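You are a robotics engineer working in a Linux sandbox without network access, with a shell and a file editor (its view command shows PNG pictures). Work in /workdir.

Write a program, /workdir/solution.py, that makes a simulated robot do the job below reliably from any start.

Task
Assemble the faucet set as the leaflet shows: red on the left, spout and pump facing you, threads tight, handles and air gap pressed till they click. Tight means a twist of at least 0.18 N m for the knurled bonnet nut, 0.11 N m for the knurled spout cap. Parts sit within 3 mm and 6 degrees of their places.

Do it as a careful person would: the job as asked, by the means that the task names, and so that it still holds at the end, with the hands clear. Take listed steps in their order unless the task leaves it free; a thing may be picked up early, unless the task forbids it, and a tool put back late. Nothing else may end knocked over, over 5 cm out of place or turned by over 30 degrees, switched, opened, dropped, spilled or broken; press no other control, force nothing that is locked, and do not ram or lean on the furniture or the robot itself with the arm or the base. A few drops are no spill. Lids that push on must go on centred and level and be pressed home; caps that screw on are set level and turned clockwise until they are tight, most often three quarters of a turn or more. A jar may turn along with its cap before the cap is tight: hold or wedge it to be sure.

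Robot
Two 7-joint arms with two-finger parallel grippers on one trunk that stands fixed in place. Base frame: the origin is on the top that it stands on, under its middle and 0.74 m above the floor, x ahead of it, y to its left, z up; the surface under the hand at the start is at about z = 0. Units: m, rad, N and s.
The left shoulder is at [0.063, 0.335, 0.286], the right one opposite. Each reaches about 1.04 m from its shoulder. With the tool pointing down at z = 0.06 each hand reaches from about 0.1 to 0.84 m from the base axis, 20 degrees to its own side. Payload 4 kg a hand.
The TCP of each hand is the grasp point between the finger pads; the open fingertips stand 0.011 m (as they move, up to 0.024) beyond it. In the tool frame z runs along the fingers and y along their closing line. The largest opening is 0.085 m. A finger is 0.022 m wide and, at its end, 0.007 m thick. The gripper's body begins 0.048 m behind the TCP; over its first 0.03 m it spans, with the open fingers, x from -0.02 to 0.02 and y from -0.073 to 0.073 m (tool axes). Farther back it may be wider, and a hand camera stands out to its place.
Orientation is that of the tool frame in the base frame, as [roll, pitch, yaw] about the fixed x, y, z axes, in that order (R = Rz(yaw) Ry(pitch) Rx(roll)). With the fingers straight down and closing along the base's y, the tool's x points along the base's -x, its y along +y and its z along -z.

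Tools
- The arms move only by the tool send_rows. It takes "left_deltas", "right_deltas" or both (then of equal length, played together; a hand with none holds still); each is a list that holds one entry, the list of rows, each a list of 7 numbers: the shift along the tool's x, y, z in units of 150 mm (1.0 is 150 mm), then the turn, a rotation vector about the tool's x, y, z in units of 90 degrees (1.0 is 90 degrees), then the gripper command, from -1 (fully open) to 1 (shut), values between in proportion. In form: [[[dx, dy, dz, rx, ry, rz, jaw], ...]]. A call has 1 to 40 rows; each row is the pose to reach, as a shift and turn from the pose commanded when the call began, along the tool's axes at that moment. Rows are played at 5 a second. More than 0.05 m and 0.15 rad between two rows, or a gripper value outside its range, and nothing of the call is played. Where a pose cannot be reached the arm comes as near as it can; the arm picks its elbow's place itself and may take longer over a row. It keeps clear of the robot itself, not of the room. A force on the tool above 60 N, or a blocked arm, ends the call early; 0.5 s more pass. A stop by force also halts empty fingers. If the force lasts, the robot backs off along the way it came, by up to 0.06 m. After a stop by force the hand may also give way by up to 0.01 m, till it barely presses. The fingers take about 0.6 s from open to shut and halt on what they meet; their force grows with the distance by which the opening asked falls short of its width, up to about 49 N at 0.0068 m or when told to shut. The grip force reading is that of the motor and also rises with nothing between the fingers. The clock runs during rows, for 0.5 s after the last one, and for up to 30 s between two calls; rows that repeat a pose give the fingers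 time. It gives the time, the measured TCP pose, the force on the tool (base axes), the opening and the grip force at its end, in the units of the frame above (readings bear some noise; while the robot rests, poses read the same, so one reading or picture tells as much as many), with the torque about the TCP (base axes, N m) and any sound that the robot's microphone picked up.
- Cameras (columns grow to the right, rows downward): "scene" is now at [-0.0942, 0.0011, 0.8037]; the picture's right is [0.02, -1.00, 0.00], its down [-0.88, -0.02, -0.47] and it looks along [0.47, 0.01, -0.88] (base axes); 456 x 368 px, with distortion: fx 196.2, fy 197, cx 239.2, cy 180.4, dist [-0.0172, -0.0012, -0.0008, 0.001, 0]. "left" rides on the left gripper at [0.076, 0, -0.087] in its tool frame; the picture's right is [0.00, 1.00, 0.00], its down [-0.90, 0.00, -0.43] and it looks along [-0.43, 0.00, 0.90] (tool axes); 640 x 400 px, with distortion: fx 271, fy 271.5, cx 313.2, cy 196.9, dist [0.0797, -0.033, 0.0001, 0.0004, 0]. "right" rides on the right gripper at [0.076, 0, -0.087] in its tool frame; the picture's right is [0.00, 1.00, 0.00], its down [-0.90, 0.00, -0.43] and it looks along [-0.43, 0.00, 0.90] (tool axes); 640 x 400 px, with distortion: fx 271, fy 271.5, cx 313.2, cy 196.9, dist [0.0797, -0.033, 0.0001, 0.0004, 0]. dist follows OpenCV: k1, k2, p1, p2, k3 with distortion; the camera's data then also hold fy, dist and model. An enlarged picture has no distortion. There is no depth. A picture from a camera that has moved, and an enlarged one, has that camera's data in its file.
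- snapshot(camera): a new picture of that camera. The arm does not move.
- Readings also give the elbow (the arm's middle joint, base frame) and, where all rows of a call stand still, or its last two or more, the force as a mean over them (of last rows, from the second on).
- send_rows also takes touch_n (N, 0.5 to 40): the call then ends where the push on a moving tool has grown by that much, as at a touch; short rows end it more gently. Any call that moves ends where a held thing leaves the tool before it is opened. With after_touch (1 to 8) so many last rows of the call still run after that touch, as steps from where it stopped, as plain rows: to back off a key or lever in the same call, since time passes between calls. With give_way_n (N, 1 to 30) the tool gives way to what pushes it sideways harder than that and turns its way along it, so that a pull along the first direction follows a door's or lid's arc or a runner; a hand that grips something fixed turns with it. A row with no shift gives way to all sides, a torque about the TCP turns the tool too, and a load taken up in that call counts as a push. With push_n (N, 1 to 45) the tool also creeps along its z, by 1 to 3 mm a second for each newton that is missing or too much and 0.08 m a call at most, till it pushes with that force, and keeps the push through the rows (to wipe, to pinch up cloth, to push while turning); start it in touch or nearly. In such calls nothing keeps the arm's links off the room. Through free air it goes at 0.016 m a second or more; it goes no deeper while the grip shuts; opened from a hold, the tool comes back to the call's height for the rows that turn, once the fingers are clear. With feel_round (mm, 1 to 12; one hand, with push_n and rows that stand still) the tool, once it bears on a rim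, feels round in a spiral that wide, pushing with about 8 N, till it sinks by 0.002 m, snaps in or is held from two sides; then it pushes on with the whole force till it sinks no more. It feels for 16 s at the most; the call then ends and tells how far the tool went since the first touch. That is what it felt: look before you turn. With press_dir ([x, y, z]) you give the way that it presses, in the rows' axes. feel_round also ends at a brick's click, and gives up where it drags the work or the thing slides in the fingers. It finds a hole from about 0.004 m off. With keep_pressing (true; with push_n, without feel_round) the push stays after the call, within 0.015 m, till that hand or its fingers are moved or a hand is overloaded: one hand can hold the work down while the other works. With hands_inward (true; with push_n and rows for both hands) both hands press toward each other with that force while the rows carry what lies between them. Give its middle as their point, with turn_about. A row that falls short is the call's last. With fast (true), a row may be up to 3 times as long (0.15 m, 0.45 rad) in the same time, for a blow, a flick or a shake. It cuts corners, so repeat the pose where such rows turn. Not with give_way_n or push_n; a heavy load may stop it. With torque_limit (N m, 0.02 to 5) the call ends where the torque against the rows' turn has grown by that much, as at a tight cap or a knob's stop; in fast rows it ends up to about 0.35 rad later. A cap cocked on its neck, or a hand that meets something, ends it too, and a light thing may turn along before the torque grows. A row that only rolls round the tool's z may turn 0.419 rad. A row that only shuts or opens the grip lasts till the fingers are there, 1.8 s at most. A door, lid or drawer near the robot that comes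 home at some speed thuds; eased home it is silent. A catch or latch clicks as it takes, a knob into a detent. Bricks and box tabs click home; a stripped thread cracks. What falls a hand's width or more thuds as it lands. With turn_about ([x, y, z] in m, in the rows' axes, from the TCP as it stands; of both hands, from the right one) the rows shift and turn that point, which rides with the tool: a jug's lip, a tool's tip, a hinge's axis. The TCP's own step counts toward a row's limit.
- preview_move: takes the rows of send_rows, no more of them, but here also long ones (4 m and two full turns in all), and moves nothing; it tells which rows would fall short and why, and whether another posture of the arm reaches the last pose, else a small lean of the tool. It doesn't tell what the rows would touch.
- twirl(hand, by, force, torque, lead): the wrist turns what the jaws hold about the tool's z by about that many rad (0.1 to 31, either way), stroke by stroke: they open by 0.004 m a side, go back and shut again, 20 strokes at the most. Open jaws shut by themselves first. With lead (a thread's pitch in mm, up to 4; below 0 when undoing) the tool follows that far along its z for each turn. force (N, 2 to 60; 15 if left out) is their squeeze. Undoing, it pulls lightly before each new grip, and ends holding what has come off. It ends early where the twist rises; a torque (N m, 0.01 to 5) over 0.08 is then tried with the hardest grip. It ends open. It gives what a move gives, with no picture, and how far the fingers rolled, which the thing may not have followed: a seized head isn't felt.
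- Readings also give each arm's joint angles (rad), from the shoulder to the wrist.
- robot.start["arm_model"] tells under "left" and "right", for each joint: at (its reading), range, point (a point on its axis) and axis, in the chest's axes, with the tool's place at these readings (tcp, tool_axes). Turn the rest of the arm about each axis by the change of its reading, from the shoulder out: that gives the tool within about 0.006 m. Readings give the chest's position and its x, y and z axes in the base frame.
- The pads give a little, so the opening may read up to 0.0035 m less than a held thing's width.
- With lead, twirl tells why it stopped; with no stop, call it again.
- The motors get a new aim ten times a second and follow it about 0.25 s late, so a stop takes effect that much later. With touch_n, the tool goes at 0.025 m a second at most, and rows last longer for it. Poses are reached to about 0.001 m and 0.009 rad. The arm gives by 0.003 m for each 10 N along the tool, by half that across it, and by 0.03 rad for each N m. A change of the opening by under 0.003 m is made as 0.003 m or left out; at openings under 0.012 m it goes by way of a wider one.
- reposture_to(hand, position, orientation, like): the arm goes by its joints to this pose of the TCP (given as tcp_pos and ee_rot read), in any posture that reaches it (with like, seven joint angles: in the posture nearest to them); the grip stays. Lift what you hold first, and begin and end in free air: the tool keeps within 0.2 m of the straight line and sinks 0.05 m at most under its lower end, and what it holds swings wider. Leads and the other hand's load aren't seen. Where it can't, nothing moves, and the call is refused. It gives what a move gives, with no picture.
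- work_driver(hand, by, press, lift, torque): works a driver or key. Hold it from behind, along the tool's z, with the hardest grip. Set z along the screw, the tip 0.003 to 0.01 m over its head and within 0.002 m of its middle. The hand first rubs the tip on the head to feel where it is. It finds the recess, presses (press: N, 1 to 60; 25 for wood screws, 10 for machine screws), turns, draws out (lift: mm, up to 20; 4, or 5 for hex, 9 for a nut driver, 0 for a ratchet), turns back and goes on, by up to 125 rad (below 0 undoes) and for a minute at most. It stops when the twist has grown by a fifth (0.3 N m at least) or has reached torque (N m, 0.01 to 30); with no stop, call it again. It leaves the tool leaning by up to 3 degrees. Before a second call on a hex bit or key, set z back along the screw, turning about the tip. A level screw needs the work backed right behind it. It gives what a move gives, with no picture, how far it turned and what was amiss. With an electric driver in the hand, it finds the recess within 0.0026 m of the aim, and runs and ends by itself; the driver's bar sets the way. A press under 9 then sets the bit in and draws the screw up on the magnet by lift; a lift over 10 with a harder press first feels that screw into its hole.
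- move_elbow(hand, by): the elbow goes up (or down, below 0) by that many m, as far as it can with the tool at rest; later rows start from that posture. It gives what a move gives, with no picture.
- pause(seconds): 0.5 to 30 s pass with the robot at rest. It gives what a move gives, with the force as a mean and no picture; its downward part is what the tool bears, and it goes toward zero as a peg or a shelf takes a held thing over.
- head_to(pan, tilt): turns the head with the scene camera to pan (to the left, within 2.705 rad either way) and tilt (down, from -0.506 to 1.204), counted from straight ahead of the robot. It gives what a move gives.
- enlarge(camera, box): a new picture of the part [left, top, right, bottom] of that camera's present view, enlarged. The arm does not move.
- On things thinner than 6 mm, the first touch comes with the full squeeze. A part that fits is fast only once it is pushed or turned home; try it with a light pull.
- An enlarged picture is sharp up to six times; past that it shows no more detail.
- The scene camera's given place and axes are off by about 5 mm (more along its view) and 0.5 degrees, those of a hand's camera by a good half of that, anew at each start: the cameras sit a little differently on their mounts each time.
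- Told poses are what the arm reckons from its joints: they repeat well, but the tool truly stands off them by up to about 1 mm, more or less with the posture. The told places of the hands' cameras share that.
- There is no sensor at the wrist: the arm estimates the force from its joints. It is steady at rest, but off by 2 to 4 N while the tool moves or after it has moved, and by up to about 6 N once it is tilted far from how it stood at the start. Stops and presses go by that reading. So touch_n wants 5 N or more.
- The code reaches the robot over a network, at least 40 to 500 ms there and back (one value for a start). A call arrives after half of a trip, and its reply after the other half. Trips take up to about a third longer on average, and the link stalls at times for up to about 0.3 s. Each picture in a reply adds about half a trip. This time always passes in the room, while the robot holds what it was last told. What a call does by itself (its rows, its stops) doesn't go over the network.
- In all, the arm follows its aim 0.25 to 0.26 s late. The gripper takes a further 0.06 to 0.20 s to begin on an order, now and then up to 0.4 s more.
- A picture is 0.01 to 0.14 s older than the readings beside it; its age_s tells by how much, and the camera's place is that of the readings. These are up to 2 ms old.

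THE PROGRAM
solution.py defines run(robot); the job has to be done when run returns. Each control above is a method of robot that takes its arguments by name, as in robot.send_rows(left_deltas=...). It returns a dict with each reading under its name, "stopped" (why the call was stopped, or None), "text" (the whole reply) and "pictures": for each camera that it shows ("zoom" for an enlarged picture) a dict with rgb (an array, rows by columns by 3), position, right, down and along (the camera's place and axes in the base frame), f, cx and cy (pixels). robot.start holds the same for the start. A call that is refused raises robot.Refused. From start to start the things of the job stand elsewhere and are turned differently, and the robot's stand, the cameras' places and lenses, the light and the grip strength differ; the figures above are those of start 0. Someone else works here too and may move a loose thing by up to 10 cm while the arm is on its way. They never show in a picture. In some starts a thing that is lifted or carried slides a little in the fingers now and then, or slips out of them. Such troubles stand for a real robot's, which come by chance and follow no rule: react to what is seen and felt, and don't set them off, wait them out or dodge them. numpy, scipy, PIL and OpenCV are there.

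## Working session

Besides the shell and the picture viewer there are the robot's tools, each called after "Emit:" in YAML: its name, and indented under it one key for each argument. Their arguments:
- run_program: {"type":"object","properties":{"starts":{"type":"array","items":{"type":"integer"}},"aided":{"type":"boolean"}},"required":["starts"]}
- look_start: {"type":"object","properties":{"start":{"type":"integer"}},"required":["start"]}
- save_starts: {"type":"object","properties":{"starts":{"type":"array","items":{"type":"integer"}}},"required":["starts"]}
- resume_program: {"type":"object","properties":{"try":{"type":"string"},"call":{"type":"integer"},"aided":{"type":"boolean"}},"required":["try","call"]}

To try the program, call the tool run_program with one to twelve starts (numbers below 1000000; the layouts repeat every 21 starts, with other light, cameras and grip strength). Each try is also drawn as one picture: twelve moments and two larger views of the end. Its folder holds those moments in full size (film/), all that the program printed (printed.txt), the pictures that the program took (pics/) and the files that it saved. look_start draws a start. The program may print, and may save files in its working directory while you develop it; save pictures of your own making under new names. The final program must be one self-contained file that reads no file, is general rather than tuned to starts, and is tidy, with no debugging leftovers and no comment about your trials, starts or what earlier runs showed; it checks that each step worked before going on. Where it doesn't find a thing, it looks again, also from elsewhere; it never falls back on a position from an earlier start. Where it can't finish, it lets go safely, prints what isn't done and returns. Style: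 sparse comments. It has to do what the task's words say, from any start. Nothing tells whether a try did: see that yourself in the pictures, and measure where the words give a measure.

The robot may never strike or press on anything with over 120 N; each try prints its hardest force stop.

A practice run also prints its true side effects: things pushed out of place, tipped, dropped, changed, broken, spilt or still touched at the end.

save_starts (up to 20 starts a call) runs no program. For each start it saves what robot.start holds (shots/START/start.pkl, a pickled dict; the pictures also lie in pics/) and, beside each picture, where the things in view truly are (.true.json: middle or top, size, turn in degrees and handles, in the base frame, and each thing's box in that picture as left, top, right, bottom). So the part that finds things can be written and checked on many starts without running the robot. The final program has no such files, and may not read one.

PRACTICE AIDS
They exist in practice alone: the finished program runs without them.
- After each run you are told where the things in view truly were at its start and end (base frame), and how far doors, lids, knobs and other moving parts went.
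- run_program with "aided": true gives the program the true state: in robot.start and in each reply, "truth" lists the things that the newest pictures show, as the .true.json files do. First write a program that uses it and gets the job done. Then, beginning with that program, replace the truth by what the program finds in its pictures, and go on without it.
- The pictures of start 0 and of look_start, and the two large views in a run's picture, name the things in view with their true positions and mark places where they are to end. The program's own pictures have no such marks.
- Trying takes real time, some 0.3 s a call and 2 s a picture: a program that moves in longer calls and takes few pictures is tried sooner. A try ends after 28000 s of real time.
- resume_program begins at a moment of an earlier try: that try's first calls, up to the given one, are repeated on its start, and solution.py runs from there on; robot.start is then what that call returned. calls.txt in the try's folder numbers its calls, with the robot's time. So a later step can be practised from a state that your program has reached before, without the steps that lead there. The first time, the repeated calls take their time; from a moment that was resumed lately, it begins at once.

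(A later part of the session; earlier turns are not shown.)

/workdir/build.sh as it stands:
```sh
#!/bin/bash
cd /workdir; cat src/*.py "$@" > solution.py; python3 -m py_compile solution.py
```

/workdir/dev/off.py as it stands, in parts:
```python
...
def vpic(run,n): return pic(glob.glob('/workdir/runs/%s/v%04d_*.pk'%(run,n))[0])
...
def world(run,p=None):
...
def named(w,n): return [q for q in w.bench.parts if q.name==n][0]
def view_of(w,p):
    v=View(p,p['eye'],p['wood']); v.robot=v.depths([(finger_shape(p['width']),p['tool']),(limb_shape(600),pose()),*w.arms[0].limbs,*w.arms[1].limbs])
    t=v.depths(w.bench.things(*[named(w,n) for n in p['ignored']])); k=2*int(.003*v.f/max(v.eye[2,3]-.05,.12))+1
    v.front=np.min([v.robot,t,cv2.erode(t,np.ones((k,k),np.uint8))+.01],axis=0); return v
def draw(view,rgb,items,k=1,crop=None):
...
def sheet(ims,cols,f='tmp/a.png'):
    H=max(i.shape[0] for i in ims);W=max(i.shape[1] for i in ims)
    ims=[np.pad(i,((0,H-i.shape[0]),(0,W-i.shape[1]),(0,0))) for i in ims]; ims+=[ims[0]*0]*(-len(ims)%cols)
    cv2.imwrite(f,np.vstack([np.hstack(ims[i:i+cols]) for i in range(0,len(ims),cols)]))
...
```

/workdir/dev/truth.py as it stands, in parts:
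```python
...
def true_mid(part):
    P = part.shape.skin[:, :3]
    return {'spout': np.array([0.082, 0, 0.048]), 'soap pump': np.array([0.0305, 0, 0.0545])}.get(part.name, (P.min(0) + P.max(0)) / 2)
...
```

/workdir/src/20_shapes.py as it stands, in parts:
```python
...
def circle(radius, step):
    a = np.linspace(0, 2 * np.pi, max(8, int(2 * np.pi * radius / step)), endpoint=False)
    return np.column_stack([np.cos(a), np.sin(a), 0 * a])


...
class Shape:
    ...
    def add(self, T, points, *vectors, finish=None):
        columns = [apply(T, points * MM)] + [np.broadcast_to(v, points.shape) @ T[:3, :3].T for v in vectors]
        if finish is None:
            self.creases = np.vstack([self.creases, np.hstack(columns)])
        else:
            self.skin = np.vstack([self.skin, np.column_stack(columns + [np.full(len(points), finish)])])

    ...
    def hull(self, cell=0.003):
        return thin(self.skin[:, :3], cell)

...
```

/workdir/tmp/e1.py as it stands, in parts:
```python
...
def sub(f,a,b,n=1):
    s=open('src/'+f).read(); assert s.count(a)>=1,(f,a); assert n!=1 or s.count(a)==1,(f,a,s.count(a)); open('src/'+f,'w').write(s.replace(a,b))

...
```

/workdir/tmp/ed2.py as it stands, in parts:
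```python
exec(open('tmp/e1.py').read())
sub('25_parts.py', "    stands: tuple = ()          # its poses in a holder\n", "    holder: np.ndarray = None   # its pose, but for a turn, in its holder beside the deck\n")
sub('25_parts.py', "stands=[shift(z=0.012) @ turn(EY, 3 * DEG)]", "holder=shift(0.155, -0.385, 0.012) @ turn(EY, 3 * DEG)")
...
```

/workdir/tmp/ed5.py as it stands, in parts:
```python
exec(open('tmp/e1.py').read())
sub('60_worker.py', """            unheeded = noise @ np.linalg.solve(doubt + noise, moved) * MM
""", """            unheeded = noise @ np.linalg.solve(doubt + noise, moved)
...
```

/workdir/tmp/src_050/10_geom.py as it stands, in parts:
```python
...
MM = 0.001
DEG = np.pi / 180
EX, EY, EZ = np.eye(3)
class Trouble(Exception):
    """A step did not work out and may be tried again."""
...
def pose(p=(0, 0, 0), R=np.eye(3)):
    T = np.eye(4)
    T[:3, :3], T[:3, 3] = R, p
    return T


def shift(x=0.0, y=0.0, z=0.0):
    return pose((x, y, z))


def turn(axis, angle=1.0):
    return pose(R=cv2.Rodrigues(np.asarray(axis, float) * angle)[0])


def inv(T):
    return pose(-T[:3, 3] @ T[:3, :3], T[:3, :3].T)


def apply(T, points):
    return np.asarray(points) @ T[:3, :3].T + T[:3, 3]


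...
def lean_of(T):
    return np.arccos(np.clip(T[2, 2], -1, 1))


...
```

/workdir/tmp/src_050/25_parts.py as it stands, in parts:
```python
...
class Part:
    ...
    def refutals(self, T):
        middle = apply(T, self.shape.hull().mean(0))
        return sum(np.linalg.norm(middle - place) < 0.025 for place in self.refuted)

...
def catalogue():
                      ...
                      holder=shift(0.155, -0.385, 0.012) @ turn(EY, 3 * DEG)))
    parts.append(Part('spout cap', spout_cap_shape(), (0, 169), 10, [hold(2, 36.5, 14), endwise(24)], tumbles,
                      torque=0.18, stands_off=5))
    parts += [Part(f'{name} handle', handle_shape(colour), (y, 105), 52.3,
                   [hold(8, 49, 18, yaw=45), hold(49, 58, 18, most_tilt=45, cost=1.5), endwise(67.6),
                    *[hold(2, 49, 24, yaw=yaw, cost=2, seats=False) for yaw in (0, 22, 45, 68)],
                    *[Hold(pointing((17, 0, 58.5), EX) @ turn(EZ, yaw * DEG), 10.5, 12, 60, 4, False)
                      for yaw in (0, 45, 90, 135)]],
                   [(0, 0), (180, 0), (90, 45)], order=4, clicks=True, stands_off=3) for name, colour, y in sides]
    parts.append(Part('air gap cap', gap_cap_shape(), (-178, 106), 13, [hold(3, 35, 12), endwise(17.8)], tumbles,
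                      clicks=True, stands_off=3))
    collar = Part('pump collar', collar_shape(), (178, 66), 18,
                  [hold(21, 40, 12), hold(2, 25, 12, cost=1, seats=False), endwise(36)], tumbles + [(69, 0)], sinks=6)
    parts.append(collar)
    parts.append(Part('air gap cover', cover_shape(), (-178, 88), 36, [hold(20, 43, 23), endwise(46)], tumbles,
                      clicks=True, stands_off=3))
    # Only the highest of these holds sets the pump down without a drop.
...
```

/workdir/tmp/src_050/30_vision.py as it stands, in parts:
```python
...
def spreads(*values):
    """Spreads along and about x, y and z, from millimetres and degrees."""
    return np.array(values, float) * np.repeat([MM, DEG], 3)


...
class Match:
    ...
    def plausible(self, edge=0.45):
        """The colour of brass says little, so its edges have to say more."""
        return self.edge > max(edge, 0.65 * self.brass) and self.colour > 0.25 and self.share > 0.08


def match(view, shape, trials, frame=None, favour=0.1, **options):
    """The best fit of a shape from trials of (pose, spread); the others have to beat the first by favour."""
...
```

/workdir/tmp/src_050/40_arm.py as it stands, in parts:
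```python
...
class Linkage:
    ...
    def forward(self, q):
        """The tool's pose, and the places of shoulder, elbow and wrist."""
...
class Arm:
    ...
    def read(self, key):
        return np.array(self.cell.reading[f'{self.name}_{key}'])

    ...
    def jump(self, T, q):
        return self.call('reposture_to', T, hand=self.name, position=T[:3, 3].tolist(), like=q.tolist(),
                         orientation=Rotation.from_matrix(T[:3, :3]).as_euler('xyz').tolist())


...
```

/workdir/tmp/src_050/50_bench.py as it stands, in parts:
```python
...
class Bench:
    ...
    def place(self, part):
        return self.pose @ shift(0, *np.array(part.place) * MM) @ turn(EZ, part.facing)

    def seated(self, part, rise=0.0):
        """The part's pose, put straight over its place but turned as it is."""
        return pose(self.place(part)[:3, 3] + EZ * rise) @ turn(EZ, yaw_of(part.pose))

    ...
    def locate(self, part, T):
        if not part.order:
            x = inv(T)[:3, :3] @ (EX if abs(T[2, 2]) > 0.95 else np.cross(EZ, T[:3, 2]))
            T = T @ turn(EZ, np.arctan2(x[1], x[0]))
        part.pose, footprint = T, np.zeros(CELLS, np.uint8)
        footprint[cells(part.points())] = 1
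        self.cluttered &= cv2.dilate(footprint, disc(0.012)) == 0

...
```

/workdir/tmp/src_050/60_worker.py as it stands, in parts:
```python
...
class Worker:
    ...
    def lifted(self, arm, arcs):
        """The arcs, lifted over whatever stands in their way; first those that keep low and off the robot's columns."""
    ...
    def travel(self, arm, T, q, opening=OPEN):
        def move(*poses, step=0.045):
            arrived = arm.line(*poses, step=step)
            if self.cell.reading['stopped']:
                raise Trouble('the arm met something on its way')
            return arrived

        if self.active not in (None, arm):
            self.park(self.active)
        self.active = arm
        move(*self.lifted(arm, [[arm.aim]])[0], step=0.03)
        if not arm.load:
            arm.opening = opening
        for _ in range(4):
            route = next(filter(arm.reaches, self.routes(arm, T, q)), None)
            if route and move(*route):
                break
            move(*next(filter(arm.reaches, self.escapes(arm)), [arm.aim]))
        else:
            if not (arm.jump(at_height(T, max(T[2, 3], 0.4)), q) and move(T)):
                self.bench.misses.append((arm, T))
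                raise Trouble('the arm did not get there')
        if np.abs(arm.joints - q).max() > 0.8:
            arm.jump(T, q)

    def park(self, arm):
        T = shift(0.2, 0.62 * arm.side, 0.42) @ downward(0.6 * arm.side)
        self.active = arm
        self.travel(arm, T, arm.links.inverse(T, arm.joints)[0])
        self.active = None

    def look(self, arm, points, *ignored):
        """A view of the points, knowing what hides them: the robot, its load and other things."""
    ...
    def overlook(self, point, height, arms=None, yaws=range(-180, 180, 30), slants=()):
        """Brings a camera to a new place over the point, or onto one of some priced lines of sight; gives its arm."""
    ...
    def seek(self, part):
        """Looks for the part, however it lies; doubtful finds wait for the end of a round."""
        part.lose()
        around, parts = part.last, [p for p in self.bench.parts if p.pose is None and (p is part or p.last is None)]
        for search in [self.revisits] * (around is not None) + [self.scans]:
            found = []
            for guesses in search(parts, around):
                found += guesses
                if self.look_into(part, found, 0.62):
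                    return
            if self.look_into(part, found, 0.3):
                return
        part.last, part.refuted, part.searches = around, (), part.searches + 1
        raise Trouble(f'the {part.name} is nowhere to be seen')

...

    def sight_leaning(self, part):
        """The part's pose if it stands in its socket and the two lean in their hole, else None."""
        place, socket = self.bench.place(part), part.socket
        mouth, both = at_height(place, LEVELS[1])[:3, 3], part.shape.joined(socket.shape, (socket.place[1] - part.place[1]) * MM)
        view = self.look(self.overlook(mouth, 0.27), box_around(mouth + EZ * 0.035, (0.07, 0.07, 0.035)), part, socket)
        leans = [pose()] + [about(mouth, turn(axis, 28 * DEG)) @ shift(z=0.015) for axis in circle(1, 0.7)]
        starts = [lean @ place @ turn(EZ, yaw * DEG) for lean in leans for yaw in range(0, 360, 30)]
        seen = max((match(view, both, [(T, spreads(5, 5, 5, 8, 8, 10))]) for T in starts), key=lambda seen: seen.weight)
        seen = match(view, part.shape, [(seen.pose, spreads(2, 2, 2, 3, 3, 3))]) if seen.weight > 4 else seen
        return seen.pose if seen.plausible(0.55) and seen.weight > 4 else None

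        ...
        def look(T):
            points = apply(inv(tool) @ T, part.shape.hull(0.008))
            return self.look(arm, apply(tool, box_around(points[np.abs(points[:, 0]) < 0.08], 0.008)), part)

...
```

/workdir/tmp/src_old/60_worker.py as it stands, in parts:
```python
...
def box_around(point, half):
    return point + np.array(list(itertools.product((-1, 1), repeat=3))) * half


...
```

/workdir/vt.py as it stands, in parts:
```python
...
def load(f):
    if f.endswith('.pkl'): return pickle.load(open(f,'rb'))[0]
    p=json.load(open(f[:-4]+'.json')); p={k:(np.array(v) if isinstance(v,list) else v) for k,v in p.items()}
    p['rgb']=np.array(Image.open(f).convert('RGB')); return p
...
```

```bash
cd /workdir && grep -n -B1 -A32 '^class Match' src/30_vision.py; grep -n -A16 '^def match' src/30_vision.py; grep -n -A5 'def circle\|def box_around' src/10_geom.py; for r in runs/0[3-5][0-9]_start*/log.txt; do grep -A8 '^DROP' $r | awk -v r=$(basename $(dirname $r)) '/^DROP/{d=$0} /inspect False/{i=index($0,"TRUE"); print r, d, "||", $1, substr($0,i,60)}'; done | cut -c1-190
```

```text
263-
264:class Match:
265-    """How well the view bears out a shape at a pose; its weight also counts how much of the view that explains."""
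266-
267-    def __init__(self, view, shape, T, trial):
268-        hits, strength = evidence(view, [(shape, T)])
269-        self.pose, self.trial, self.edge = T, trial, hits.mean()
270-        self.colour, self.share = colouring(view, shape, T)
271-        self.merit = self.edge * ramp(self.colour, -0.5, 0.5)
272-        self.weight = (np.mean(hits * strength) - 0.2) * np.sqrt(len(hits)) * ramp(self.colour, -0.5, 0.5)
273-        self.likeness, self.brass = self.edge, BRASS in shape.skin[:, 9]
274-        if shape.dome is not None and T[2, 2] > 0.9:
275-            shine = gloss(view, shape, T)
276-            self.likeness, self.weight = 0.4 * self.edge + 0.6 * shine, self.weight + 4 * shine
277-
278-    def plausible(self, edge=0.45):
279-        """The colour of brass says little, so its edges have to say more."""
280-        return self.edge > max(edge, 0.65 * self.brass) and self.colour > 0.25 and self.share > 0.08
281-
282-
283-def match(view, shape, trials, frame=None, favour=0.1, **options):
284-    """The best fit of a shape from trials of (pose, spread); the others have to beat the first by favour."""
285-    found = []
286-    for i, (start, spread) in enumerate(trials):
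287-        centre = pose(apply(start, shape.hull().mean(0))) if frame is None else frame
288-        found.append(Match(view, shape, fit(view, [(shape, start)], spread, centre, **options) @ start, i))
289-        if found[-1].merit > (0.88 if i else 0.97 - favour):
290-            break
291-    return max(found, key=lambda seen: seen.merit + favour * (seen.trial == 0))
292-
293-
294-PLAN_CELL = 0.002
295-
296-
283:def match(view, shape, trials, frame=None, favour=0.1, **options):
284-    """The best fit of a shape from trials of (pose, spread); the others have to beat the first by favour."""
285-    found = []
286-    for i, (start, spread) in enumerate(trials):
287-        centre = pose(apply(start, shape.hull().mean(0))) if frame is None else frame
288-        found.append(Match(view, shape, fit(view, [(shape, start)], spread, centre, **options) @ start, i))
289-        if found[-1].merit > (0.88 if i else 0.97 - favour):
290-            break
291-    return max(found, key=lambda seen: seen.merit + favour * (seen.trial == 0))
292-
293-
294-PLAN_CELL = 0.002
295-
296-
297-def stencil(shape, T):
298-    """Groups of points, as seen from above, that should and should not show a colour."""
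299-    points, up = apply(T, shape.skin[:, :3]), shape.skin[:, 3:6] @ T[2, :3]
94:def box_around(points, half):
95-    corners = np.array(list(itertools.product((-1, 1), repeat=3))) * half
96-    return (np.reshape(points, (-1, 1, 3)) + corners).reshape(-1, 3)
97-
98-
99-def downward(yaw=0.0, tilt=0.0):
050_start204 DROP 110 cold cartridge from [ -28.5 -106.2  159.3] || 120 TRUE [-165. -166.   14.] yaw -58.0 tilt 82 z [-0.007, 0.035]
050_start204 DROP 403 spout cap from [ -0.1  -0.7 200.4] || 413 TRUE [-20. -43. 116.] yaw 61.0 tilt 180 z [0.104, 0.128]
050_start204 DROP 515 hot handle from [ -0.   99.5 217.6] || 525 TRUE [ 94. 291.  25.] yaw 150.0 tilt 92 z [-0.017, 0.067]
050_start204 DROP 618 cold handle from [  -0.8 -100.5  217.4] || 628 TRUE [1153. -270. -715.] yaw 172.0 tilt 92 z [-0.757, -0.673
050_start205 DROP 109 cold cartridge from [ -0.1 -99.9 179.6] || 119 TRUE [-37.  31.  98.] yaw -164.0 tilt 82 z [0.076, 0.12]
050_start205 DROP 968 soap pump from [  0.3 179.  168.4] || 979 TRUE [-230.   54.    9.] yaw 75.0 tilt 90 z [-0.01, 0.028]
050_start206 DROP 116 cold cartridge from [  12.7 -110.4  164.6] || 126 TRUE [ 143. -187.   14.] yaw -86.0 tilt 82 z [-0.009, 0.037]
050_start206 DROP 194 deck plate from [ -0.7  -0.5 250.7] || 204 TRUE [-13. -13. 157.] yaw 96.0 tilt 45 z [0.083, 0.231]
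050_start207 DROP 84 hot cartridge from [  0.1  99.5 140.7] || 94 94 inspect False like 0.53 0.00 1.00 w1.1 #0 / 0.48 0.00 1.0
050_start207 DROP 603 spout cap from [  0.7  -0.6 240.9] || 613 TRUE [ 46. -35.  12.] yaw 119.0 tilt 0 z [0.0, 0.024]
050_start208 DROP 111 cold cartridge from [ -0.  -99.  178.7] || 121 TRUE [144. -70.  14.] yaw 133.0 tilt 82 z [-0.009, 0.038]
050_start208 DROP 542 air gap cap from [   0.8 -178.2  141.7] || 552 TRUE [   3. -178.  122.] yaw -41.0 tilt 18 z [0.106, 0.138]
050_start208 DROP 612 pump collar from [ 23.6 159.8 191.3] || 622 TRUE [ 37. 147. 102.] yaw -142.0 tilt 0 z [0.084, 0.12]
050_start210 DROP 82 hot cartridge from [  5.6 103.5 177.7] || 92 TRUE [130. 140.  13.] yaw 133.0 tilt 99 z [-0.01, 0.036]
050_start211 DROP 250 cold cartridge from [ -10.7 -107.2  162.1] || 260 TRUE [-106. -247.   14.] yaw -10.0 tilt 82 z [-0.009, 0.037]
050_start211 DROP 604 hot handle from [ 27.7 107.  188.1] || 614 TRUE [141.   5.  34.] yaw -76.0 tilt 180 z [0.0, 0.067]
050_start211 DROP 811 air gap cap from [  -0.2 -177.1  180.9] || 821 TRUE [  -3. -177.  122.] yaw -5.0 tilt 18 z [0.108, 0.137]
050_start211 DROP 1051 soap pump from [  1.7 176.8 122.8] || 1061 TRUE [ 31. 192.  97.] yaw 129.0 tilt 31 z [0.038, 0.155]
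050_start212 DROP 459 hot handle from [  1.4  99.3 217.1] || 469 TRUE [ 629.  531. -715.] yaw -20.0 tilt 92 z [-0.757, -0.673
050_start213 DROP 562 spout from [  2.2   0.3 197.9] || 572 TRUE [-162.  127.   15.] yaw 24.0 tilt 90 z [-0.009, 0.039]
050_start214 DROP 111 cold cartridge from [   0.5 -100.8  179.9] || 121 TRUE [-299.  -49.   14.] yaw -85.0 tilt 82 z [-0.009, 0.037]
050_start214 DROP 652 cold handle from [  -0.9 -100.7  218.3] || 662 TRUE [-20. -99. 153.] yaw -1.0 tilt 33 z [0.109, 0.198]
```

```bash
cd /workdir && grep -n -A4 'def circle' src/*.py; cat > tmp/p1.py <<'E'
exec(open('dev/off.py').read())
cases=[('050_start214',662),('050_start206',204),('050_start208',552),('050_start211',821),('050_start204',413),('050_start204',525),('050_start204',628),('050_start205',119),('050_start207',613),('050_start208',622),('050_start213',572),('050_start211',614),('050_start210',92)]
ims=[]
for run,n in cases[int(sys.argv[1])::2]:
    p=vpic(run,n); w=world(run,p); part=named(w,p['job']); v=view_of(w,p); place=w.bench.place(part); t0=time.time()
    leans=[pose()]+[turn(axis,lean*DEG) for axis in circle(1,0.7) for lean in (18,36,54)]
    starts=[place@shift(z=rise*part.entry*MM)@lean@turn(EZ,yaw) for lean in leans for rise in (0.4,0.9) for yaw in (np.linspace(0,2*np.pi/part.order,3,endpoint=False) if part.order>2 else [0])]
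    seen=max((match(v,part.shape,[(T,spreads(6,6,6,10,10,10))],rounds=(1,0.3,0)) for T in starts),key=lambda s:s.weight)
    seen=match(v,part.shape,[(seen.pose,spreads(3,3,3,4,4,4))])
    print(run,n,part.name,len(starts),'%.0fs e%.2f c%.2f s%.2f w%.1f'%(time.time()-t0,seen.edge,seen.colour,seen.share,seen.weight),apply(inv(w.bench.pose)@seen.pose,true_mid(part))/MM,'lean %.0f'%(lean_of(seen.pose)/DEG),flush=True)
E
(OMP_NUM_THREADS=1 python3 tmp/p1.py 0 & OMP_NUM_THREADS=1 python3 tmp/p1.py 1; wait)
```

```text
src/20_shapes.py:6:def circle(radius, step):
src/20_shapes.py-7-    a = np.linspace(0, 2 * np.pi, max(8, int(2 * np.pi * radius / step)), endpoint=False)
src/20_shapes.py-8-    return np.column_stack([np.cos(a), np.sin(a), 0 * a])
src/20_shapes.py-9-
src/20_shapes.py-10-
050_start206 204 deck plate 50 4s e0.71 c1.00 s0.79 w5.6 [ -8.26  -8.12 128.06] lean 54
050_start211 821 air gap cap 50 3s e0.99 c0.98 s1.00 w8.8 [  -1.75 -178.22  121.95] lean 17
050_start214 662 cold handle 150 16s e0.94 c1.00 s0.98 w9.9 [-18.17 -99.03 153.54] lean 33
050_start208 552 air gap cap 50 3s e0.97 c1.00 s1.00 w7.9 [   2.51 -177.63  121.55] lean 17
050_start204 413 spout cap 50 3s e1.00 c0.04 s1.00 w3.7 [ -0.99   0.56 171.8 ] lean 7
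050_start204 525 hot handle 150 20s e0.62 c0.44 s0.80 w2.3 [  2.53 124.16 142.19] lean 53
050_start205 119 cold cartridge 50 4s e0.80 c0.00 s1.00 w2.5 [  0.2  -99.81 137.29] lean 7
050_start208 622 pump collar 50 6s e0.64 c0.98 s1.00 w1.9 [ -6.5  185.95  93.33] lean 49
050_start204 628 cold handle 150 21s e0.63 c0.69 s0.74 w2.6 [  13.89 -122.71  174.55] lean 54
050_start207 613 spout cap 50 2s e1.00 c0.04 s1.00 w3.5 [  0.12  -0.18 172.17] lean 7
050_start213 572 spout 50 7s e0.54 c0.67 s0.47 w2.1 [ -1.52  -7.05 227.22] lean 64
050_start211 614 hot handle 150 17s e0.53 c0.52 s0.71 w1.3 [ 22.3  111.27 172.29] lean 50
050_start210 92 hot cartridge 50 4s e0.64 c0.00 s1.00 w1.7 [  0.85 100.2  138.  ] lean 8
```

```bash
cd /workdir && cat > tmp/p1.py <<'E'
exec(open('dev/off.py').read())
ims=[]
for run,n in [('050_start206',204)]:
    p=vpic(run,n); w=world(run,p); part=named(w,p['job']); v=view_of(w,p); place=w.bench.place(part); t0=time.time()
    leans=[pose()]+[turn(axis,lean*DEG) for axis in circle(1,0.7) for lean in (18,36,54)]
    starts=[place@shift(z=rise*part.entry*MM)@lean@turn(EZ,yaw*DEG) for lean in leans for rise in (0.4,0.9) for yaw in range(0,360//part.order if part.order else 1,30)]
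    fits=sorted((match(v,part.shape,[(T,spreads(6,6,6,10,10,10))],rounds=(1,0.3,0)) for T in starts),key=lambda s:-s.weight)
    for seen in fits[:6]:
      for i in range(3): seen=match(v,part.shape,[(seen.pose,spreads(8,8,8,8,8,8))])
      print(run,n,part.name,len(starts),'%.0fs e%.2f c%.2f s%.2f w%.1f'%(time.time()-t0,seen.edge,seen.colour,seen.share,seen.weight),apply(inv(w.bench.pose)@seen.pose,true_mid(part))/MM,'lean %.0f'%(lean_of(seen.pose)/DEG),flush=True)
      ims.append(draw(v,p['rgb'],[(part.shape,seen.pose)]))
sheet(ims[:2],2)
E
OMP_NUM_THREADS=1 python3 tmp/p1.py
```

```text
050_start206 204 deck plate 300 31s e0.67 c1.00 s0.76 w5.4 [ -7.69  -3.69 123.47] lean 56
050_start206 204 deck plate 300 31s e0.74 c1.00 s0.75 w6.2 [ -6.86  -1.59 118.11] lean 57
050_start206 204 deck plate 300 32s e0.79 c1.00 s0.75 w9.2 [ -2.84   7.57 106.01] lean 115
050_start206 204 deck plate 300 32s e0.93 c1.00 s0.88 w9.7 [-12.22 -13.47 157.21] lean 45
050_start206 204 deck plate 300 33s e0.53 c0.88 s0.83 w2.8 [ 25.48  15.36 150.47] lean 52
050_start206 204 deck plate 300 33s e0.60 c0.96 s0.84 w4.3 [-10.13   1.74 156.82] lean 26
```

View /workdir/tmp/a.png

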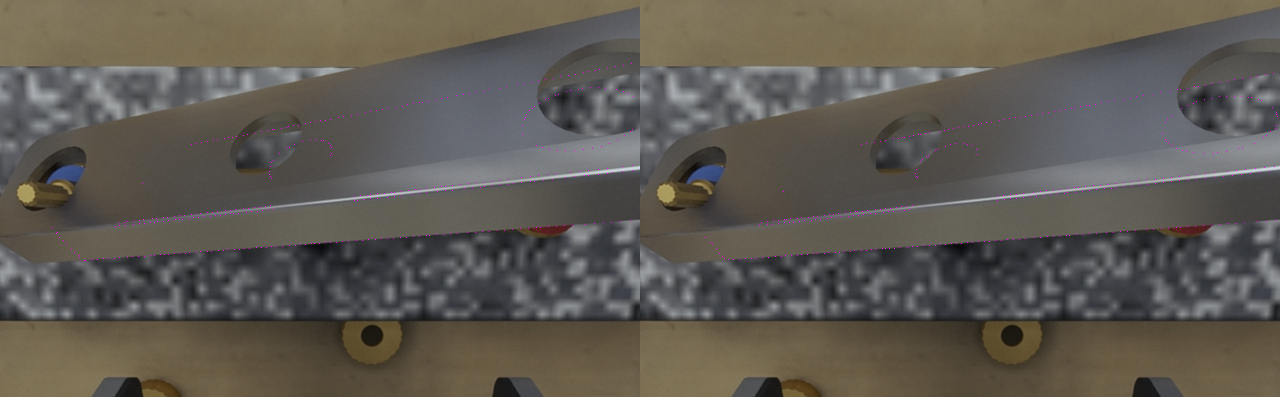

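```bash
cd /workdir && cat > tmp/e2.py <<'E'
exec(open('tmp/e1.py').read())
f='60_worker.py'
sub(f,'''        if np.abs(arm.joints - q).max() > 0.8:
            arm.jump(T, q)
''','''        if np.abs(arm.joints - q).max() > 0.8:
            # The hand swings about while the arm changes its posture.
            swing = [arm.links.forward(angles)[0] for angles in np.linspace(arm.joints, q, 16)]
            lift = np.subtract(self.lifted(arm, [swing])[0], swing)[:, 2, 3].max()
            if not lift or move(shift(z=lift) @ T):
                arm.jump(shift(z=lift) @ T, q)
            if lift and not move(T):
                raise Trouble('the arm did not get there')
''')
sub(f,'''        around, parts = part.last, [p for p in self.bench.parts if p.pose is None and (p is part or p.last is None)]
''','''        around, parts = part.last, [p for p in self.bench.parts if p.pose is None and (p is part or p.last is None)]
        if around is not None and np.hypot(*(around - self.bench.place(part)[:3, 3])[:2]) < 0.12 and self.sight_perched(part):
            return
''')
sub(f,'''    def sight_leaning(self, part):''','''    def sight_perched(self, part):
        """Looks for the part hanging askew on what it goes onto; tells whether it is there."""
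        place, entry = self.bench.place(part), part.entry * MM
        box = box_around(apply(place, part.shape.hull(0.01)) + EZ * entry / 2, 0.04)
        view = self.look(self.overlook(place[:3, 3], 0.24 + 1.3 * entry), box, part)
        leans = [pose()] + [turn(axis, lean * DEG) for axis in circle(1, 0.7) for lean in (18, 36, 54)]
        yaws = range(0, 360 // part.order if part.order else 1, 30)
        starts = [place @ shift(z=rise * entry) @ lean @ turn(EZ, yaw * DEG)
                  for lean, rise, yaw in itertools.product(leans, (0.4, 0.9), yaws)]
        for spread in (7, 7, 7, 7, 3):
            fits = sorted((match(view, part.shape, [(T, spreads(*[spread] * 6))]) for T in starts), key=lambda seen: -seen.weight)
            starts = [seen.pose for seen in fits[:8]]
        if there := fits[0].plausible(0.75) and fits[0].weight > 6 and not part.refutals(fits[0].pose):
            self.bench.locate(part, fits[0].pose)
        return there

    def sight_leaning(self, part):''')
sub('25_parts.py','[(0, 0), (180, 0), (90, 45)], order=4, clicks=True, stands_off=3) for name, colour, y in sides]','''[(0, 0), (180, 0), (90, 45), (86, 0)], order=4, clicks=True, stands_off=3) for name, colour, y in sides]''')
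E
python3 tmp/e2.py; cat > tmp/p1.py <<'E'
exec(open('dev/off.py').read())
cases=[('050_start214',662,None),('050_start206',204,None),('050_start208',552,None),('050_start211',821,None)]
prev={'deck plate':['hot bonnet nut','cold bonnet nut','spout'],'hot bonnet nut':['hot handle'],'spout':['spout cap'],'air gap cap':['air gap cover'],'pump collar':['soap pump'],'hot cartridge':['hot bonnet nut']}
for run in ('050_start208','050_start215','046_start186'):
    seen=set()
    for f in sorted(glob.glob('runs/%s/v*_inspect.pk'%run))[::-1]:
        q=pickle.load(open(f,'rb'))
        if q['job'] in prev and q['job'] not in seen:
            seen.add(q['job']); cases+=[(run,int(f.split('/v')[1][:4]),n) for n in prev[q['job']]]
for run,n,name in cases[int(sys.argv[1])::2]:
    p=vpic(run,n); w=world(run,p); part=named(w,name or p['job'])
    if name: named(w,p['job']).pose=w.bench.seated(named(w,p['job'])); p['ignored']=[name]
    v=view_of(w,p); t0=time.time(); part.pose=None
    w.look=lambda *a: v; w.overlook=lambda *a: None
    M=[]; _m=match
    def mm(*a,**k): M.append(_m(*a,**k)); return M[-1]
    match=mm; r=w.sight_perched(part); match=_m; seen=max(M[-8:],key=lambda s:s.weight)
    print(run,n,part.name,r,'%.0fs e%.2f c%.2f s%.2f w%.1f'%(time.time()-t0,seen.edge,seen.colour,seen.share,seen.weight),apply(inv(w.bench.pose)@seen.pose,true_mid(part))/MM,'lean %.0f'%(lean_of(seen.pose)/DEG),flush=True)
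E
(OMP_NUM_THREADS=1 timeout 550 python3 tmp/p1.py 0 & OMP_NUM_THREADS=1 timeout 550 python3 tmp/p1.py 1; wait)
```

```text
050_start214 662 cold handle True 21s e0.94 c1.00 s0.98 w9.9 [-18.17 -99.03 153.54] lean 33
050_start208 552 air gap cap True 5s e0.98 c0.99 s1.00 w8.0 [   2.51 -177.63  121.53] lean 17
050_start206 204 deck plate True 33s e0.94 c1.00 s0.88 w9.7 [-12.22 -13.48 157.18] lean 45
050_start211 821 air gap cap True 5s e0.99 c0.98 s1.00 w8.8 [  -1.75 -178.22  121.92] lean 17
050_start208 584 air gap cover False 6s e0.67 c0.96 s0.97 w3.1 [  -2.14 -158.66  128.52] lean 59
050_start208 686 soap pump False 27s e0.77 c0.90 s0.68 w3.7 [ -0.78 137.16 104.67] lean 5
050_start208 282 hot handle False 9s e0.85 c0.70 s0.30 w3.6 [ -2.74  72.82 170.93] lean 45
050_start208 370 spout cap False 2s e0.68 c0.53 s1.00 w3.1 [  0.74  -7.41 192.02] lean 60
050_start208 202 hot bonnet nut False 0s e0.00 c0.00 s0.00 w-0.1 [  0.   100.   138.52] lean 0
050_start208 202 cold bonnet nut False 4s e0.67 c0.13 s0.70 w2.1 [  5.52 -96.77 115.09] lean 16
050_start208 90 hot bonnet nut False 4s e0.76 c0.47 s0.84 w3.2 [  3.87  92.75 132.13] lean 53
050_start215 710 air gap cover False 5s e0.73 c0.45 s0.75 w3.0 [  -5.19 -154.44  135.77] lean 55
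050_start215 281 hot handle False 13s e0.67 c0.74 s0.51 w2.5 [  7.05 119.37 172.56] lean 41
050_start208 202 spout True 26s e0.82 c0.97 s0.44 w7.2 [ 34.91 -92.39 122.94] lean 33
050_start215 250 cold bonnet nut False 5s e0.81 c0.12 s0.92 w2.6 [   8.01 -107.25  184.36] lean 69
050_start215 101 hot bonnet nut False 4s e0.69 c0.25 s0.74 w1.8 [ -2.99  90.3  138.01] lean 24
046_start186 512 air gap cover False 6s e0.69 c0.51 s0.99 w3.8 [  -5.7  -182.76  131.35] lean 9
050_start215 765 soap pump False 23s e0.73 c0.81 s0.42 w3.5 [ 42.52 217.28 132.25] lean 36
050_start215 457 spout cap False 3s e1.00 c0.08 s1.00 w3.6 [ -0.33  -0.55 170.46] lean 5
050_start215 250 hot bonnet nut False 0s e0.00 c0.00 s0.00 w-0.1 [  0.   100.   138.52] lean 0
046_start186 242 hot handle False 15s e0.67 c0.40 s0.41 w2.4 [-18.13  81.96 186.08] lean 29
046_start186 209 cold bonnet nut False 6s e0.76 c0.28 s0.97 w3.2 [  9.8  -81.28 159.34] lean 73
046_start186 91 hot bonnet nut False 4s e0.70 c0.30 s0.64 w1.9 [  2.81  95.71 139.21] lean 37
050_start215 250 spout True 25s e0.81 c1.00 s0.40 w6.8 [ 30.93 -72.45 126.79] lean 31
046_start186 564 soap pump False 23s e0.68 c1.00 s0.58 w3.1 [  1.55 172.94 118.21] lean 22
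046_start186 353 spout cap False 3s e0.74 c0.62 s1.00 w3.2 [  0.47  -0.62 195.09] lean 65
046_start186 209 hot bonnet nut False 0s e0.00 c0.00 s0.00 w-0.1 [  0.   100.   138.52] lean 0
046_start186 209 spout True 30s e0.76 c0.92 s0.59 w6.3 [ 36.14 -67.33 111.51] lean 37
```

```bash
cd /workdir && cat > tmp/e2.py <<'E'
exec(open('tmp/e1.py').read())
f='60_worker.py'
sub(f,'''            fits = sorted((match(view, part.shape, [(T, spreads(*[spread] * 6))]) for T in starts), key=lambda seen: -seen.weight)
            starts = [seen.pose for seen in fits[:8]]
        if there := fits[0].plausible(0.75) and fits[0].weight > 6 and not part.refutals(fits[0].pose):
            self.bench.locate(part, fits[0].pose)
''','''            fits = [match(view, part.shape, [(T, spreads(*[spread] * 6))]) for T in starts]
            best, *others = sorted(fits, key=lambda seen: -seen.weight)[:8]
            starts = [seen.pose for seen in (best, *others)]
        if there := best.plausible(0.75) and best.weight > 6 and best.share > 0.7 and not part.refutals(best.pose):
            self.bench.locate(part, best.pose)
''')
E
python3 tmp/e2.py; cat dev/mkres.py; sed -n 70,140p dev/trace.py; sed -n 655,664p runs/050_start214/calls.txt; sed -n 198,206p runs/050_start206/calls.txt
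```

```text
"""mkres.py RUN N 'python body using w, arm, part' : solution.py = current src resumed from the state of look N"""
import sys, base64, zlib, subprocess
exec(open('/workdir/dev/off.py').read())
run, n, body = sys.argv[1], int(sys.argv[2]), sys.argv[3]
p = vpic(run, n); w = world(run, p); s = dict(_W['s'])
files = sorted(glob.glob('/workdir/runs/%s/v*.pk' % run)); mounts, wood, camera, clutter = {}, {}, {}, None
for f in files:
    if int(os.path.basename(f)[1:5]) > n: break
    q = pickle.load(open(f, 'rb')); c = q['cam']
    wood[c], camera[c] = q['wood'], rigid(run, c)
    if q.get('clutter') is not None: clutter = q['clutter']
L = lambda x: {k: L(v) for k, v in x.items()} if isinstance(x, dict) else np.asarray(x).tolist() if isinstance(x, np.ndarray) else [L(v) for v in x] if isinstance(x, (list, tuple)) else x
pics = {k: dict({a: b for a, b in v.items() if a != 'rgb'}, shape=v['rgb'].shape) for k, v in s['pictures'].items()}
state = L(dict(model=s['arm_model'], pics=pics, mounts=mounts, wood=wood, camera=camera, deck=p['deck'], parts=p['parts'], cam=p['cam'], load=p['load'], held=p['held'], shown=p['shown'], job=p['job'], clutter=clutter))
blob = base64.b64encode(zlib.compress(json.dumps(state, default=float).encode())).decode()
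open('/workdir/tmp/res.py', 'w').write('''
import json, zlib, base64
def run(robot):
    S = json.loads(zlib.decompress(base64.b64decode(%r)))
    class R:
        Refused = robot.Refused
        start = dict(robot.start, arm_model=S['model'], pictures={k: dict(v, rgb=np.full(v['shape'], 128, np.uint8)) for k, v in S['pics'].items()})
        def __getattr__(s, k): return getattr(robot, k)
    w = Fitter(R()); w.job = S['job']; w.bench.pose = np.array(S['deck']); w.F = np.round(w.bench.pose[:3, 3] / 0.005) * 0.005
    for a in w.arms: a.camera = np.array(S['camera'][a.name]); w.cell.wood[a.name] = np.array(S['wood'][a.name])
    for q in w.bench.parts: T, q.fitted = S['parts'][q.name]; q.pose = None if T is None else np.array(T)
    w.bench.bare, w.bench.cluttered = np.unpackbits(np.array(S['clutter'], np.uint8)).reshape(2, *CELLS) > 0
    arm = w.active = [a for a in w.arms if a.name == S['cam']][0]; named = {q.name: q for q in w.bench.parts}; part = named[S['job']]; part.handled = True
    arm.opening = arm.width
    if S['load']: arm.load, arm.held, arm.shown, arm.opening = named[S['load']], np.array(S['held']), None if S['shown'] is None else np.array(S['shown']), 0
    def watch(*names):
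        inner = Cell.call
        def call(s, name, **kw):
            d = inner(s, name, **kw)
            if name not in ('preview_move', 'enlarge'): print(s.n, name, traceback.extract_stack()[-6:][0].name, np.round(arm.pose[:3, 3] / MM), np.round(arm.pose[:3, 2], 2).tolist(), 'w%%.0f' %% (arm.width / MM), *['| %%s %%s %%s' %% (t['yaw'], t['tilt'], t['foot_top_z']) for t in d.get('truth') or [] if t['name'] in names])
            return d
        Cell.call = call
    try:
%s
    except Trouble as e: print('TROUBLE', e)
    except Exception: print(traceback.format_exc()[-600:])
''' % (blob, '\n'.join('        ' + l for l in body.split('\n'))))
subprocess.run('./build.sh dev/truth.py dev/trace.py tmp/res.py', shell=True, cwd='/workdir')
    finally:
        if M: off = inv(w.bench.place(p)) @ M[-1].pose; say(w.cell.n, 'inspect', r, lk(), 'off', off[:3, 3] / MM, 'lean %.1f yaw %.1f' % (lean_of(off) / DEG, yaw_of(off) / DEG), true_at(w, p))
Fitter.inspect = inspect
_sl = Worker.sight_load
def sight_load(w, a):
    h = a.held; M.clear()
    try: _sl(w, a)
    finally:
        D = a.held @ inv(h); c = apply(h, a.load.shape.hull().mean(0))
        say(w.cell.n, 'load w%.1f moved %s %s ' % (a.width / MM, (apply(D, c) - c) / MM, rotvec(D) / DEG), lk(), truth_of(w, a.load)[1])
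Worker.sight_load = sight_load
_acall = Arm.call
def acall(a, name, aim=None, **k):
    before = a.pose
    try: return _acall(a, name, aim, **k)
    finally:
        if name == 'twirl' or 'push_n' in k or ('touch_n' in k and sys._getframe(4).f_code.co_name in ('sink', 'press')):
            say('   ', 'twirl' if name == 'twirl' else 'push' if 'push_n' in k else 'feel', 'went', (a.pose - before)[:3, 3] / MM, 'tip %.1f' % ((a.pose[2, 3] - tip_reach(max(a.width, 0))) / MM),
                'foot %.1f' % ((a.pose @ a.held)[2, 3] / MM) if a.load else '', 'F', a.read('wrist_force'), a.read('wrist_torque') * 100)
Arm.call = acall
_inst = Fitter.install
def install(w, part):
    w.job = part.name; say('=====', part.name, 'real %.0f' % (time.time() - T0))
    try: _inst(w, part)
    except Trouble as e: say('!!!!!', w.cell.n, part.name, e); raise
Fitter.install = install
def begin(robot):
    w = Fitter(robot); w.F = np.zeros(3)
    if robot.start.get('truth'): w.F = true_parts([], robot.start['truth'])[:3, 3]
    return w

_persist = Fitter.persist
def persist(w, name, step, *a):
    def guarded(*a):
        try: return step(*a)
        except Trouble: raise
        except Exception: say(traceback.format_exc()); print('BUG', traceback.format_exc()[-200:]); raise Trouble('bug')
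    return _persist(w, name, guarded, *a)
Fitter.persist = persist

traced(Worker, 'sight_leaning', lambda w, r, p: 'None' if r is None else truth_of(w, p, r)[1])
traced(Fitter, 'guide', lambda w, r, p, *g: truth_of(w, p)[1])
655 1670.5 s preview_move
656 1673.4 s send_rows
657 1673.5 s enlarge
658 1676.2 s send_rows
659 1676.5 s preview_move
660 1680.7 s send_rows
661 1680.8 s enlarge
662 1682.9 s send_rows
663 1683.3 s preview_move
664 1692.0 s send_rows
198 409.2 s preview_move
199 413.1 s send_rows
200 413.3 s enlarge
201 416.0 s send_rows
202 416.4 s preview_move
203 420.3 s send_rows
204 420.5 s enlarge
205 423.1 s send_rows
206 423.6 s preview_move
```

```bash
cd /workdir && sed -i "s/^traced(Worker, 'sight_leaning'/traced(Worker, 'sight_perched', lambda w, r, p: '%s %s %s' % (r, lk(), truth_of(w, p)[1]))\n&/" dev/trace.py && python3 dev/mkres.py 050_start214 662 'part.lose(); w.persist("x", w.install, part); w.persist("end", w.clear_hands)'
```

```text
(no output)
```

Emit:
resume_program:
  try: "050_start214"
  call: 661
  aided: true

```text
start 214: the program ran to its end; ended at 1800 s after 52 calls; force stops 0; side effects: none; picture: runs/051_start214/film.png
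truly, at the start (base frame, m): hot cartridge middle [0.418, 0.287, 0.032], turned 19.0 degrees; cold cartridge middle [0.156, -0.345, 0.032], turned 144.0 degrees; deck plate middle [0.226, -0.014, 0.01], turned -77.0 degrees; swivel spout middle [0.436, -0.385, 0.056], turned -90.0 degrees; soap pump collar middle [0.176, 0.248, 0.018], turned 154.0 degrees; soap pump middle [0.47, 0.385, 0.058], turned -90.0 degrees; knurled bonnet nut middle [0.174, 0.165, 0.009], turned 0.0 degrees; hot faucet handle middle [0.504, 0.148, 0.034], turned -13.0 degrees; knurled bonnet nut middle [0.082, -0.133, 0.009], turned 42.0 degrees; cold faucet handle middle [0.485, -0.278, 0.034], turned -19.0 degrees; knurled spout cap middle [0.468, -0.467, 0.012], turned -160.0 degrees; air gap cap middle [0.232, 0.323, 0.009], turned -75.0 degrees; air gap cover middle [0.205, -0.522, 0.023], turned -53.0 degrees; leaflet middle [0.659, -0.066, 0.133], turned -91.0 degrees
truly, at the end (base frame, m): hot cartridge middle [0.365, 0.1, 0.126], turned 167.0 degrees; deck plate middle [0.366, 0.001, 0.094], turned -90.0 degrees; swivel spout middle [0.283, 0.001, 0.151], turned -90.0 degrees; soap pump collar middle [0.176, 0.248, 0.018], turned 154.0 degrees; soap pump middle [0.47, 0.385, 0.058], turned -90.0 degrees; hot faucet handle middle [0.365, 0.1, 0.139], turned 90.0 degrees; cold faucet handle middle [0.365, -0.1, 0.139], turned 90.0 degrees; knurled spout cap middle [0.365, 0.0, 0.181], turned 101.0 degrees; air gap cap middle [0.232, 0.323, 0.009], turned -75.0 degrees; air gap cover middle [0.205, -0.522, 0.023], turned -53.0 degrees
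```

```bash
cd /workdir && cut -c1-170 runs/051_start214/log.txt | grep -v preview_move | head -24; python3 dev/mkres.py 050_start206 204 'part.lose(); w.persist("x", w.install, part); w.persist("end", w.clear_hands)'
```

```text
===== cold handle real 1305
4 t1686 sight_perched True like 0.36 0.00 1.00 w-0.1 #0 / 0.70 0.94 1.00 w5.6 #0 / 0.70 1.00 1.00 w5.7 #0 err[-0.6  0.2  0. ] lean 32/33
4 t1686 seek cold handle [363.5 -99.2 125.5] err[-0.6  0.2  0. ] lean 32/33
11 t1725 confirm True like 0.96 0.99 1.00 w9.7 #0 / 0.49 0.92 0.97 w1.2 #0 / 0.45 0.91 0.98 w1.0 #0 err[-1.  0. -0.] lean 33/33
15 t1734 confirm True like 0.93 0.99 1.00 w8.8 #0 / 0.42 0.73 0.99 w0.7 #0 / 0.44 0.63 0.87 w1.1 #0 err[-0.6 -0.4 -0.2] lean 33/33
15 t1734 approach left w58 open 72 tilt 18 cost 1.7 0.1 seats True at [ 329.6 -103.7  187.6] slide [0. 0. 0.]
17 t1747 reach_in miss [0.9 0.3 0.2]
21 load w58.0 moved [0.8 0.  0.3] [-0.1  0.8  0.3]  like 0.94 0.98 0.98 w9.5 #0 err[-1.2 -0.3  0.1] lean 32/32
25 load w58.0 moved [ 0.  0. -0.] [0. 0. 0.]  like 0.94 0.98 0.98 w9.2 #0 err[ 0.4 -0.2  0.2] lean 0/0
26 t1757 sight_place shift [-1.7  0.8  0. ] 0.58
29 load w58.0 moved [ 0.  0. -0.] [0. 0. 0.]  like 0.93 0.98 0.98 w8.9 #0 err[-0.1 -0.4  0.3] lean 0/0
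30 t1760 sight_place shift [-1.5  0.7  0. ] 0.73
    > 31 send_rows line feel stopped in row 25 (left hand): touch
    feel went [  2.   -0.4 -57.5] tip 157.6 foot 106.0 F [ 1.4 -1.2  2. ] [ 1.  2. 10.]
    push went [ 0.  -0.1 -0.1] tip 157.5 foot 105.9 F [ 1.4 -2.   7.7] [ -3. -11.  18.]
33 load w58.0 moved [ 0.  0. -0.] [0. 0. 0.]  like 0.95 0.99 0.98 w9.0 #0 err[-0.1  0.  -0.3] lean 0/0
33 t1769 sink True tilt 14 off [ 1.6 -0.7  0.8] F [ 1.4 -2.   7.7] TRUE [   0. -100.  140.] yaw 90.0 tilt 0 z [0.106, 0.173]
36 inspect True like 0.96 0.99 1.00 w9.5 #0 / 0.95 0.99 1.00 w9.5 #0 off [ 0.4 -0.3  0.9] lean 0.3 yaw 90.2 TRUE [   0. -100.  140.] yaw 90.0 tilt 0 z [0.106, 0.173]
40 t1777 sight_place shift [-1.   0.4  0. ] 0.63
    > 43 send_rows line feel stopped in row 17 (left hand): touch
    feel went [  0.5  -0.6 -37.8] tip 172.6  F [ 0.5 -1.3  1.6] [ 4. 15.  7.]
    > 44 send_rows push press heard: snap
    push went [ 0.3  0.2 -1.3] tip 171.3  F [-5.1  6.2 30.2] [38. 41.  1.]
```

Emit:
resume_program:
  try: "050_start206"
  call: 203
  aided: true

```text
start 206: the program ran to its end; ended at 530 s after 39 calls; force stops 0; side effects: none; picture: runs/052_start206/film.png
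truly, at the start (base frame, m): hot cartridge middle [0.509, 0.3, 0.032], turned -9.0 degrees; cold cartridge middle [0.409, -0.257, 0.032], turned -13.0 degrees; deck plate middle [0.166, -0.143, 0.01], turned -136.0 degrees; swivel spout middle [0.386, -0.435, 0.056], turned -90.0 degrees; soap pump collar middle [0.137, 0.053, 0.018], turned -102.0 degrees; soap pump middle [0.463, 0.361, 0.009], turned 108.0 degrees; knurled bonnet nut middle [0.403, -0.014, 0.009], turned 47.0 degrees; hot faucet handle middle [0.523, 0.197, 0.034], turned -111.0 degrees; knurled bonnet nut middle [0.46, -0.167, 0.009], turned -8.0 degrees; cold faucet handle middle [0.423, -0.337, 0.034], turned -115.0 degrees; air gap cap middle [0.343, 0.213, 0.009], turned -14.0 degrees; air gap cover middle [0.317, -0.553, 0.023], turned 134.0 degrees; leaflet middle [0.622, -0.111, 0.133], turned -98.0 degrees; cabinet screw box middle [0.47, -0.61, 0.038], turned -6.0 degrees; silicone tube middle [0.67, -0.63, 0.145], turned -90.0 degrees
truly, at the end (base frame, m): hot cartridge middle [0.315, 0.05, 0.126], turned -54.0 degrees; cold cartridge middle [0.315, -0.15, 0.126], turned -90.0 degrees; deck plate middle [0.316, -0.05, 0.094], turned 90.0 degrees; swivel spout middle [0.386, -0.435, 0.056], turned -90.0 degrees; soap pump collar middle [0.137, 0.053, 0.018], turned -102.0 degrees; soap pump middle [0.463, 0.361, 0.009], turned 108.0 degrees; knurled bonnet nut middle [0.403, -0.014, 0.009], turned 47.0 degrees; hot faucet handle middle [0.523, 0.197, 0.034], turned -111.0 degrees; knurled bonnet nut middle [0.46, -0.167, 0.009], turned -8.0 degrees; cold faucet handle middle [0.423, -0.337, 0.034], turned -115.0 degrees; knurled spout cap middle [0.163, -0.456, 0.012], turned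 -93.0 degrees; air gap cap middle [0.343, 0.213, 0.009], turned -14.0 degrees; air gap cover middle [0.317, -0.553, 0.023], turned 134.0 degrees
```

```bash
cd /workdir && ./build.sh && cp -r src tmp/src_053 && cp solution.py tmp/solution_053.py && head -30 solution.py && grep -n '#' solution.py | grep -v -- '# ------' | cut -c1-150; awk 'length>128{print FILENAME": "FNR": "length}' solution.py; python3 -m pyflakes solution.py 2>&1 | head; grep -n -E 'truth|open\(|print\(|pickle' solution.py; wc solution.py
```

```text
"""Assembles the kitchen faucet set in the order of its leaflet."""
import contextlib
import dataclasses
import functools
import itertools
import re

import cv2
import numpy as np
from scipy import ndimage
from scipy.optimize import least_squares
from scipy.spatial import cKDTree
from scipy.spatial.transform import Rotation

MM = 0.001
DEG = np.pi / 180
EX, EY, EZ = np.eye(3)


class Trouble(Exception):
    """A step did not work out and may be tried again."""


class Lost(Trouble):
    """The part is no longer in the fingers."""


# ---------------------------------------------------------------- poses

def unit(v):
125:        self.dome = None        # points on a polished top that is round about the origin
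354:    depth: float = 0.0          # if set, how far the corners of slanting pads reach past the frame's z
380:    place: tuple                # y and z of its foot on the deck
381:    entry: float                # how far above its place it begins to go on
383:    rests: list                 # the tips and spins with which it can lie
384:    usual: int = 1              # how many of those are to be expected unless it has fallen
385:    order: int = 0              # of its symmetry; 0 if it is round
389:    sinks: float = 0.0          # from how far above its place it slides home by itself
390:    nestle: float = 0.0         # how far the open fingers move up along it, to close right under what juts out
391:    stands_off: float = 0.0     # how far above its place it stays until it is turned or pressed home
392:    holder: np.ndarray = None   # its pose, but for a turn, in its holder beside the deck
393:    hooks: tuple = ()           # holes that a fingertip can drag it by
394:    socket: object = None       # a loose part that it stands in
397:    handled: bool = False       # it may no longer lie as it was put out
398:    last: np.ndarray = None     # where it was before it went missing
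399:    refuted: tuple = ()         # places where it was wrongly thought to be
400:    searches: int = 0           # how often it was sought in vain
401:    pushes: tuple = ()          # where it lay when it was pushed, and which way
513:    # Only the highest of these holds sets the pump down without a drop.
568:        # Glare washes brass out to the hue of the bench, but leaves it lighter.
954:        self.load = None        # the part in the fingers
955:        self.held = pose()      # its pose in the tool's frame
956:        self.shown = None       # that pose as the camera last showed it
1077:ROOF = 0.064                # the deck's underside
1078:LEVELS = (0, 0.084, 0.104)  # the tops of bench, deck and deck plate
1170:        self.misses = []    # arms with tool poses at which something went wrong
1450:        # The deck's speckle can pass for a thin nozzle.
1465:        self.posts = []     # the survey's stations: arm, tool pose, posture, and views with the points that they show
1521:            # The hand swings about while the arm changes its posture.
1760:            # A long plate also fits fairly well when it is off along its length.
1763:        # A fallen part may lie in another way, or lean on something.
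1849:            # The camera judges distance poorly, so a change along its line of sight counts for less.
1882:        self.aimed = None       # the arm and tool pose of the present attempt
2040:            # It has caught its thread, and so is on.
2050:            # With its load eased, the arm does not spring down as the fingers open.
solution.py: 183: 132
solution.py: 1811: 129
python3.13: No module named pyflakes
591:    def footprint(self):
1630:        bench, plan, found = self.bench, Plan(view, *view.footprint()), []
2263:                print(f'{name}: {trouble}')
2289:            print(f'Not done, since it {trouble}:', ', '.join(name for name, *_ in steps if name not in self.done))
  2296  14513 117489 solution.py
```

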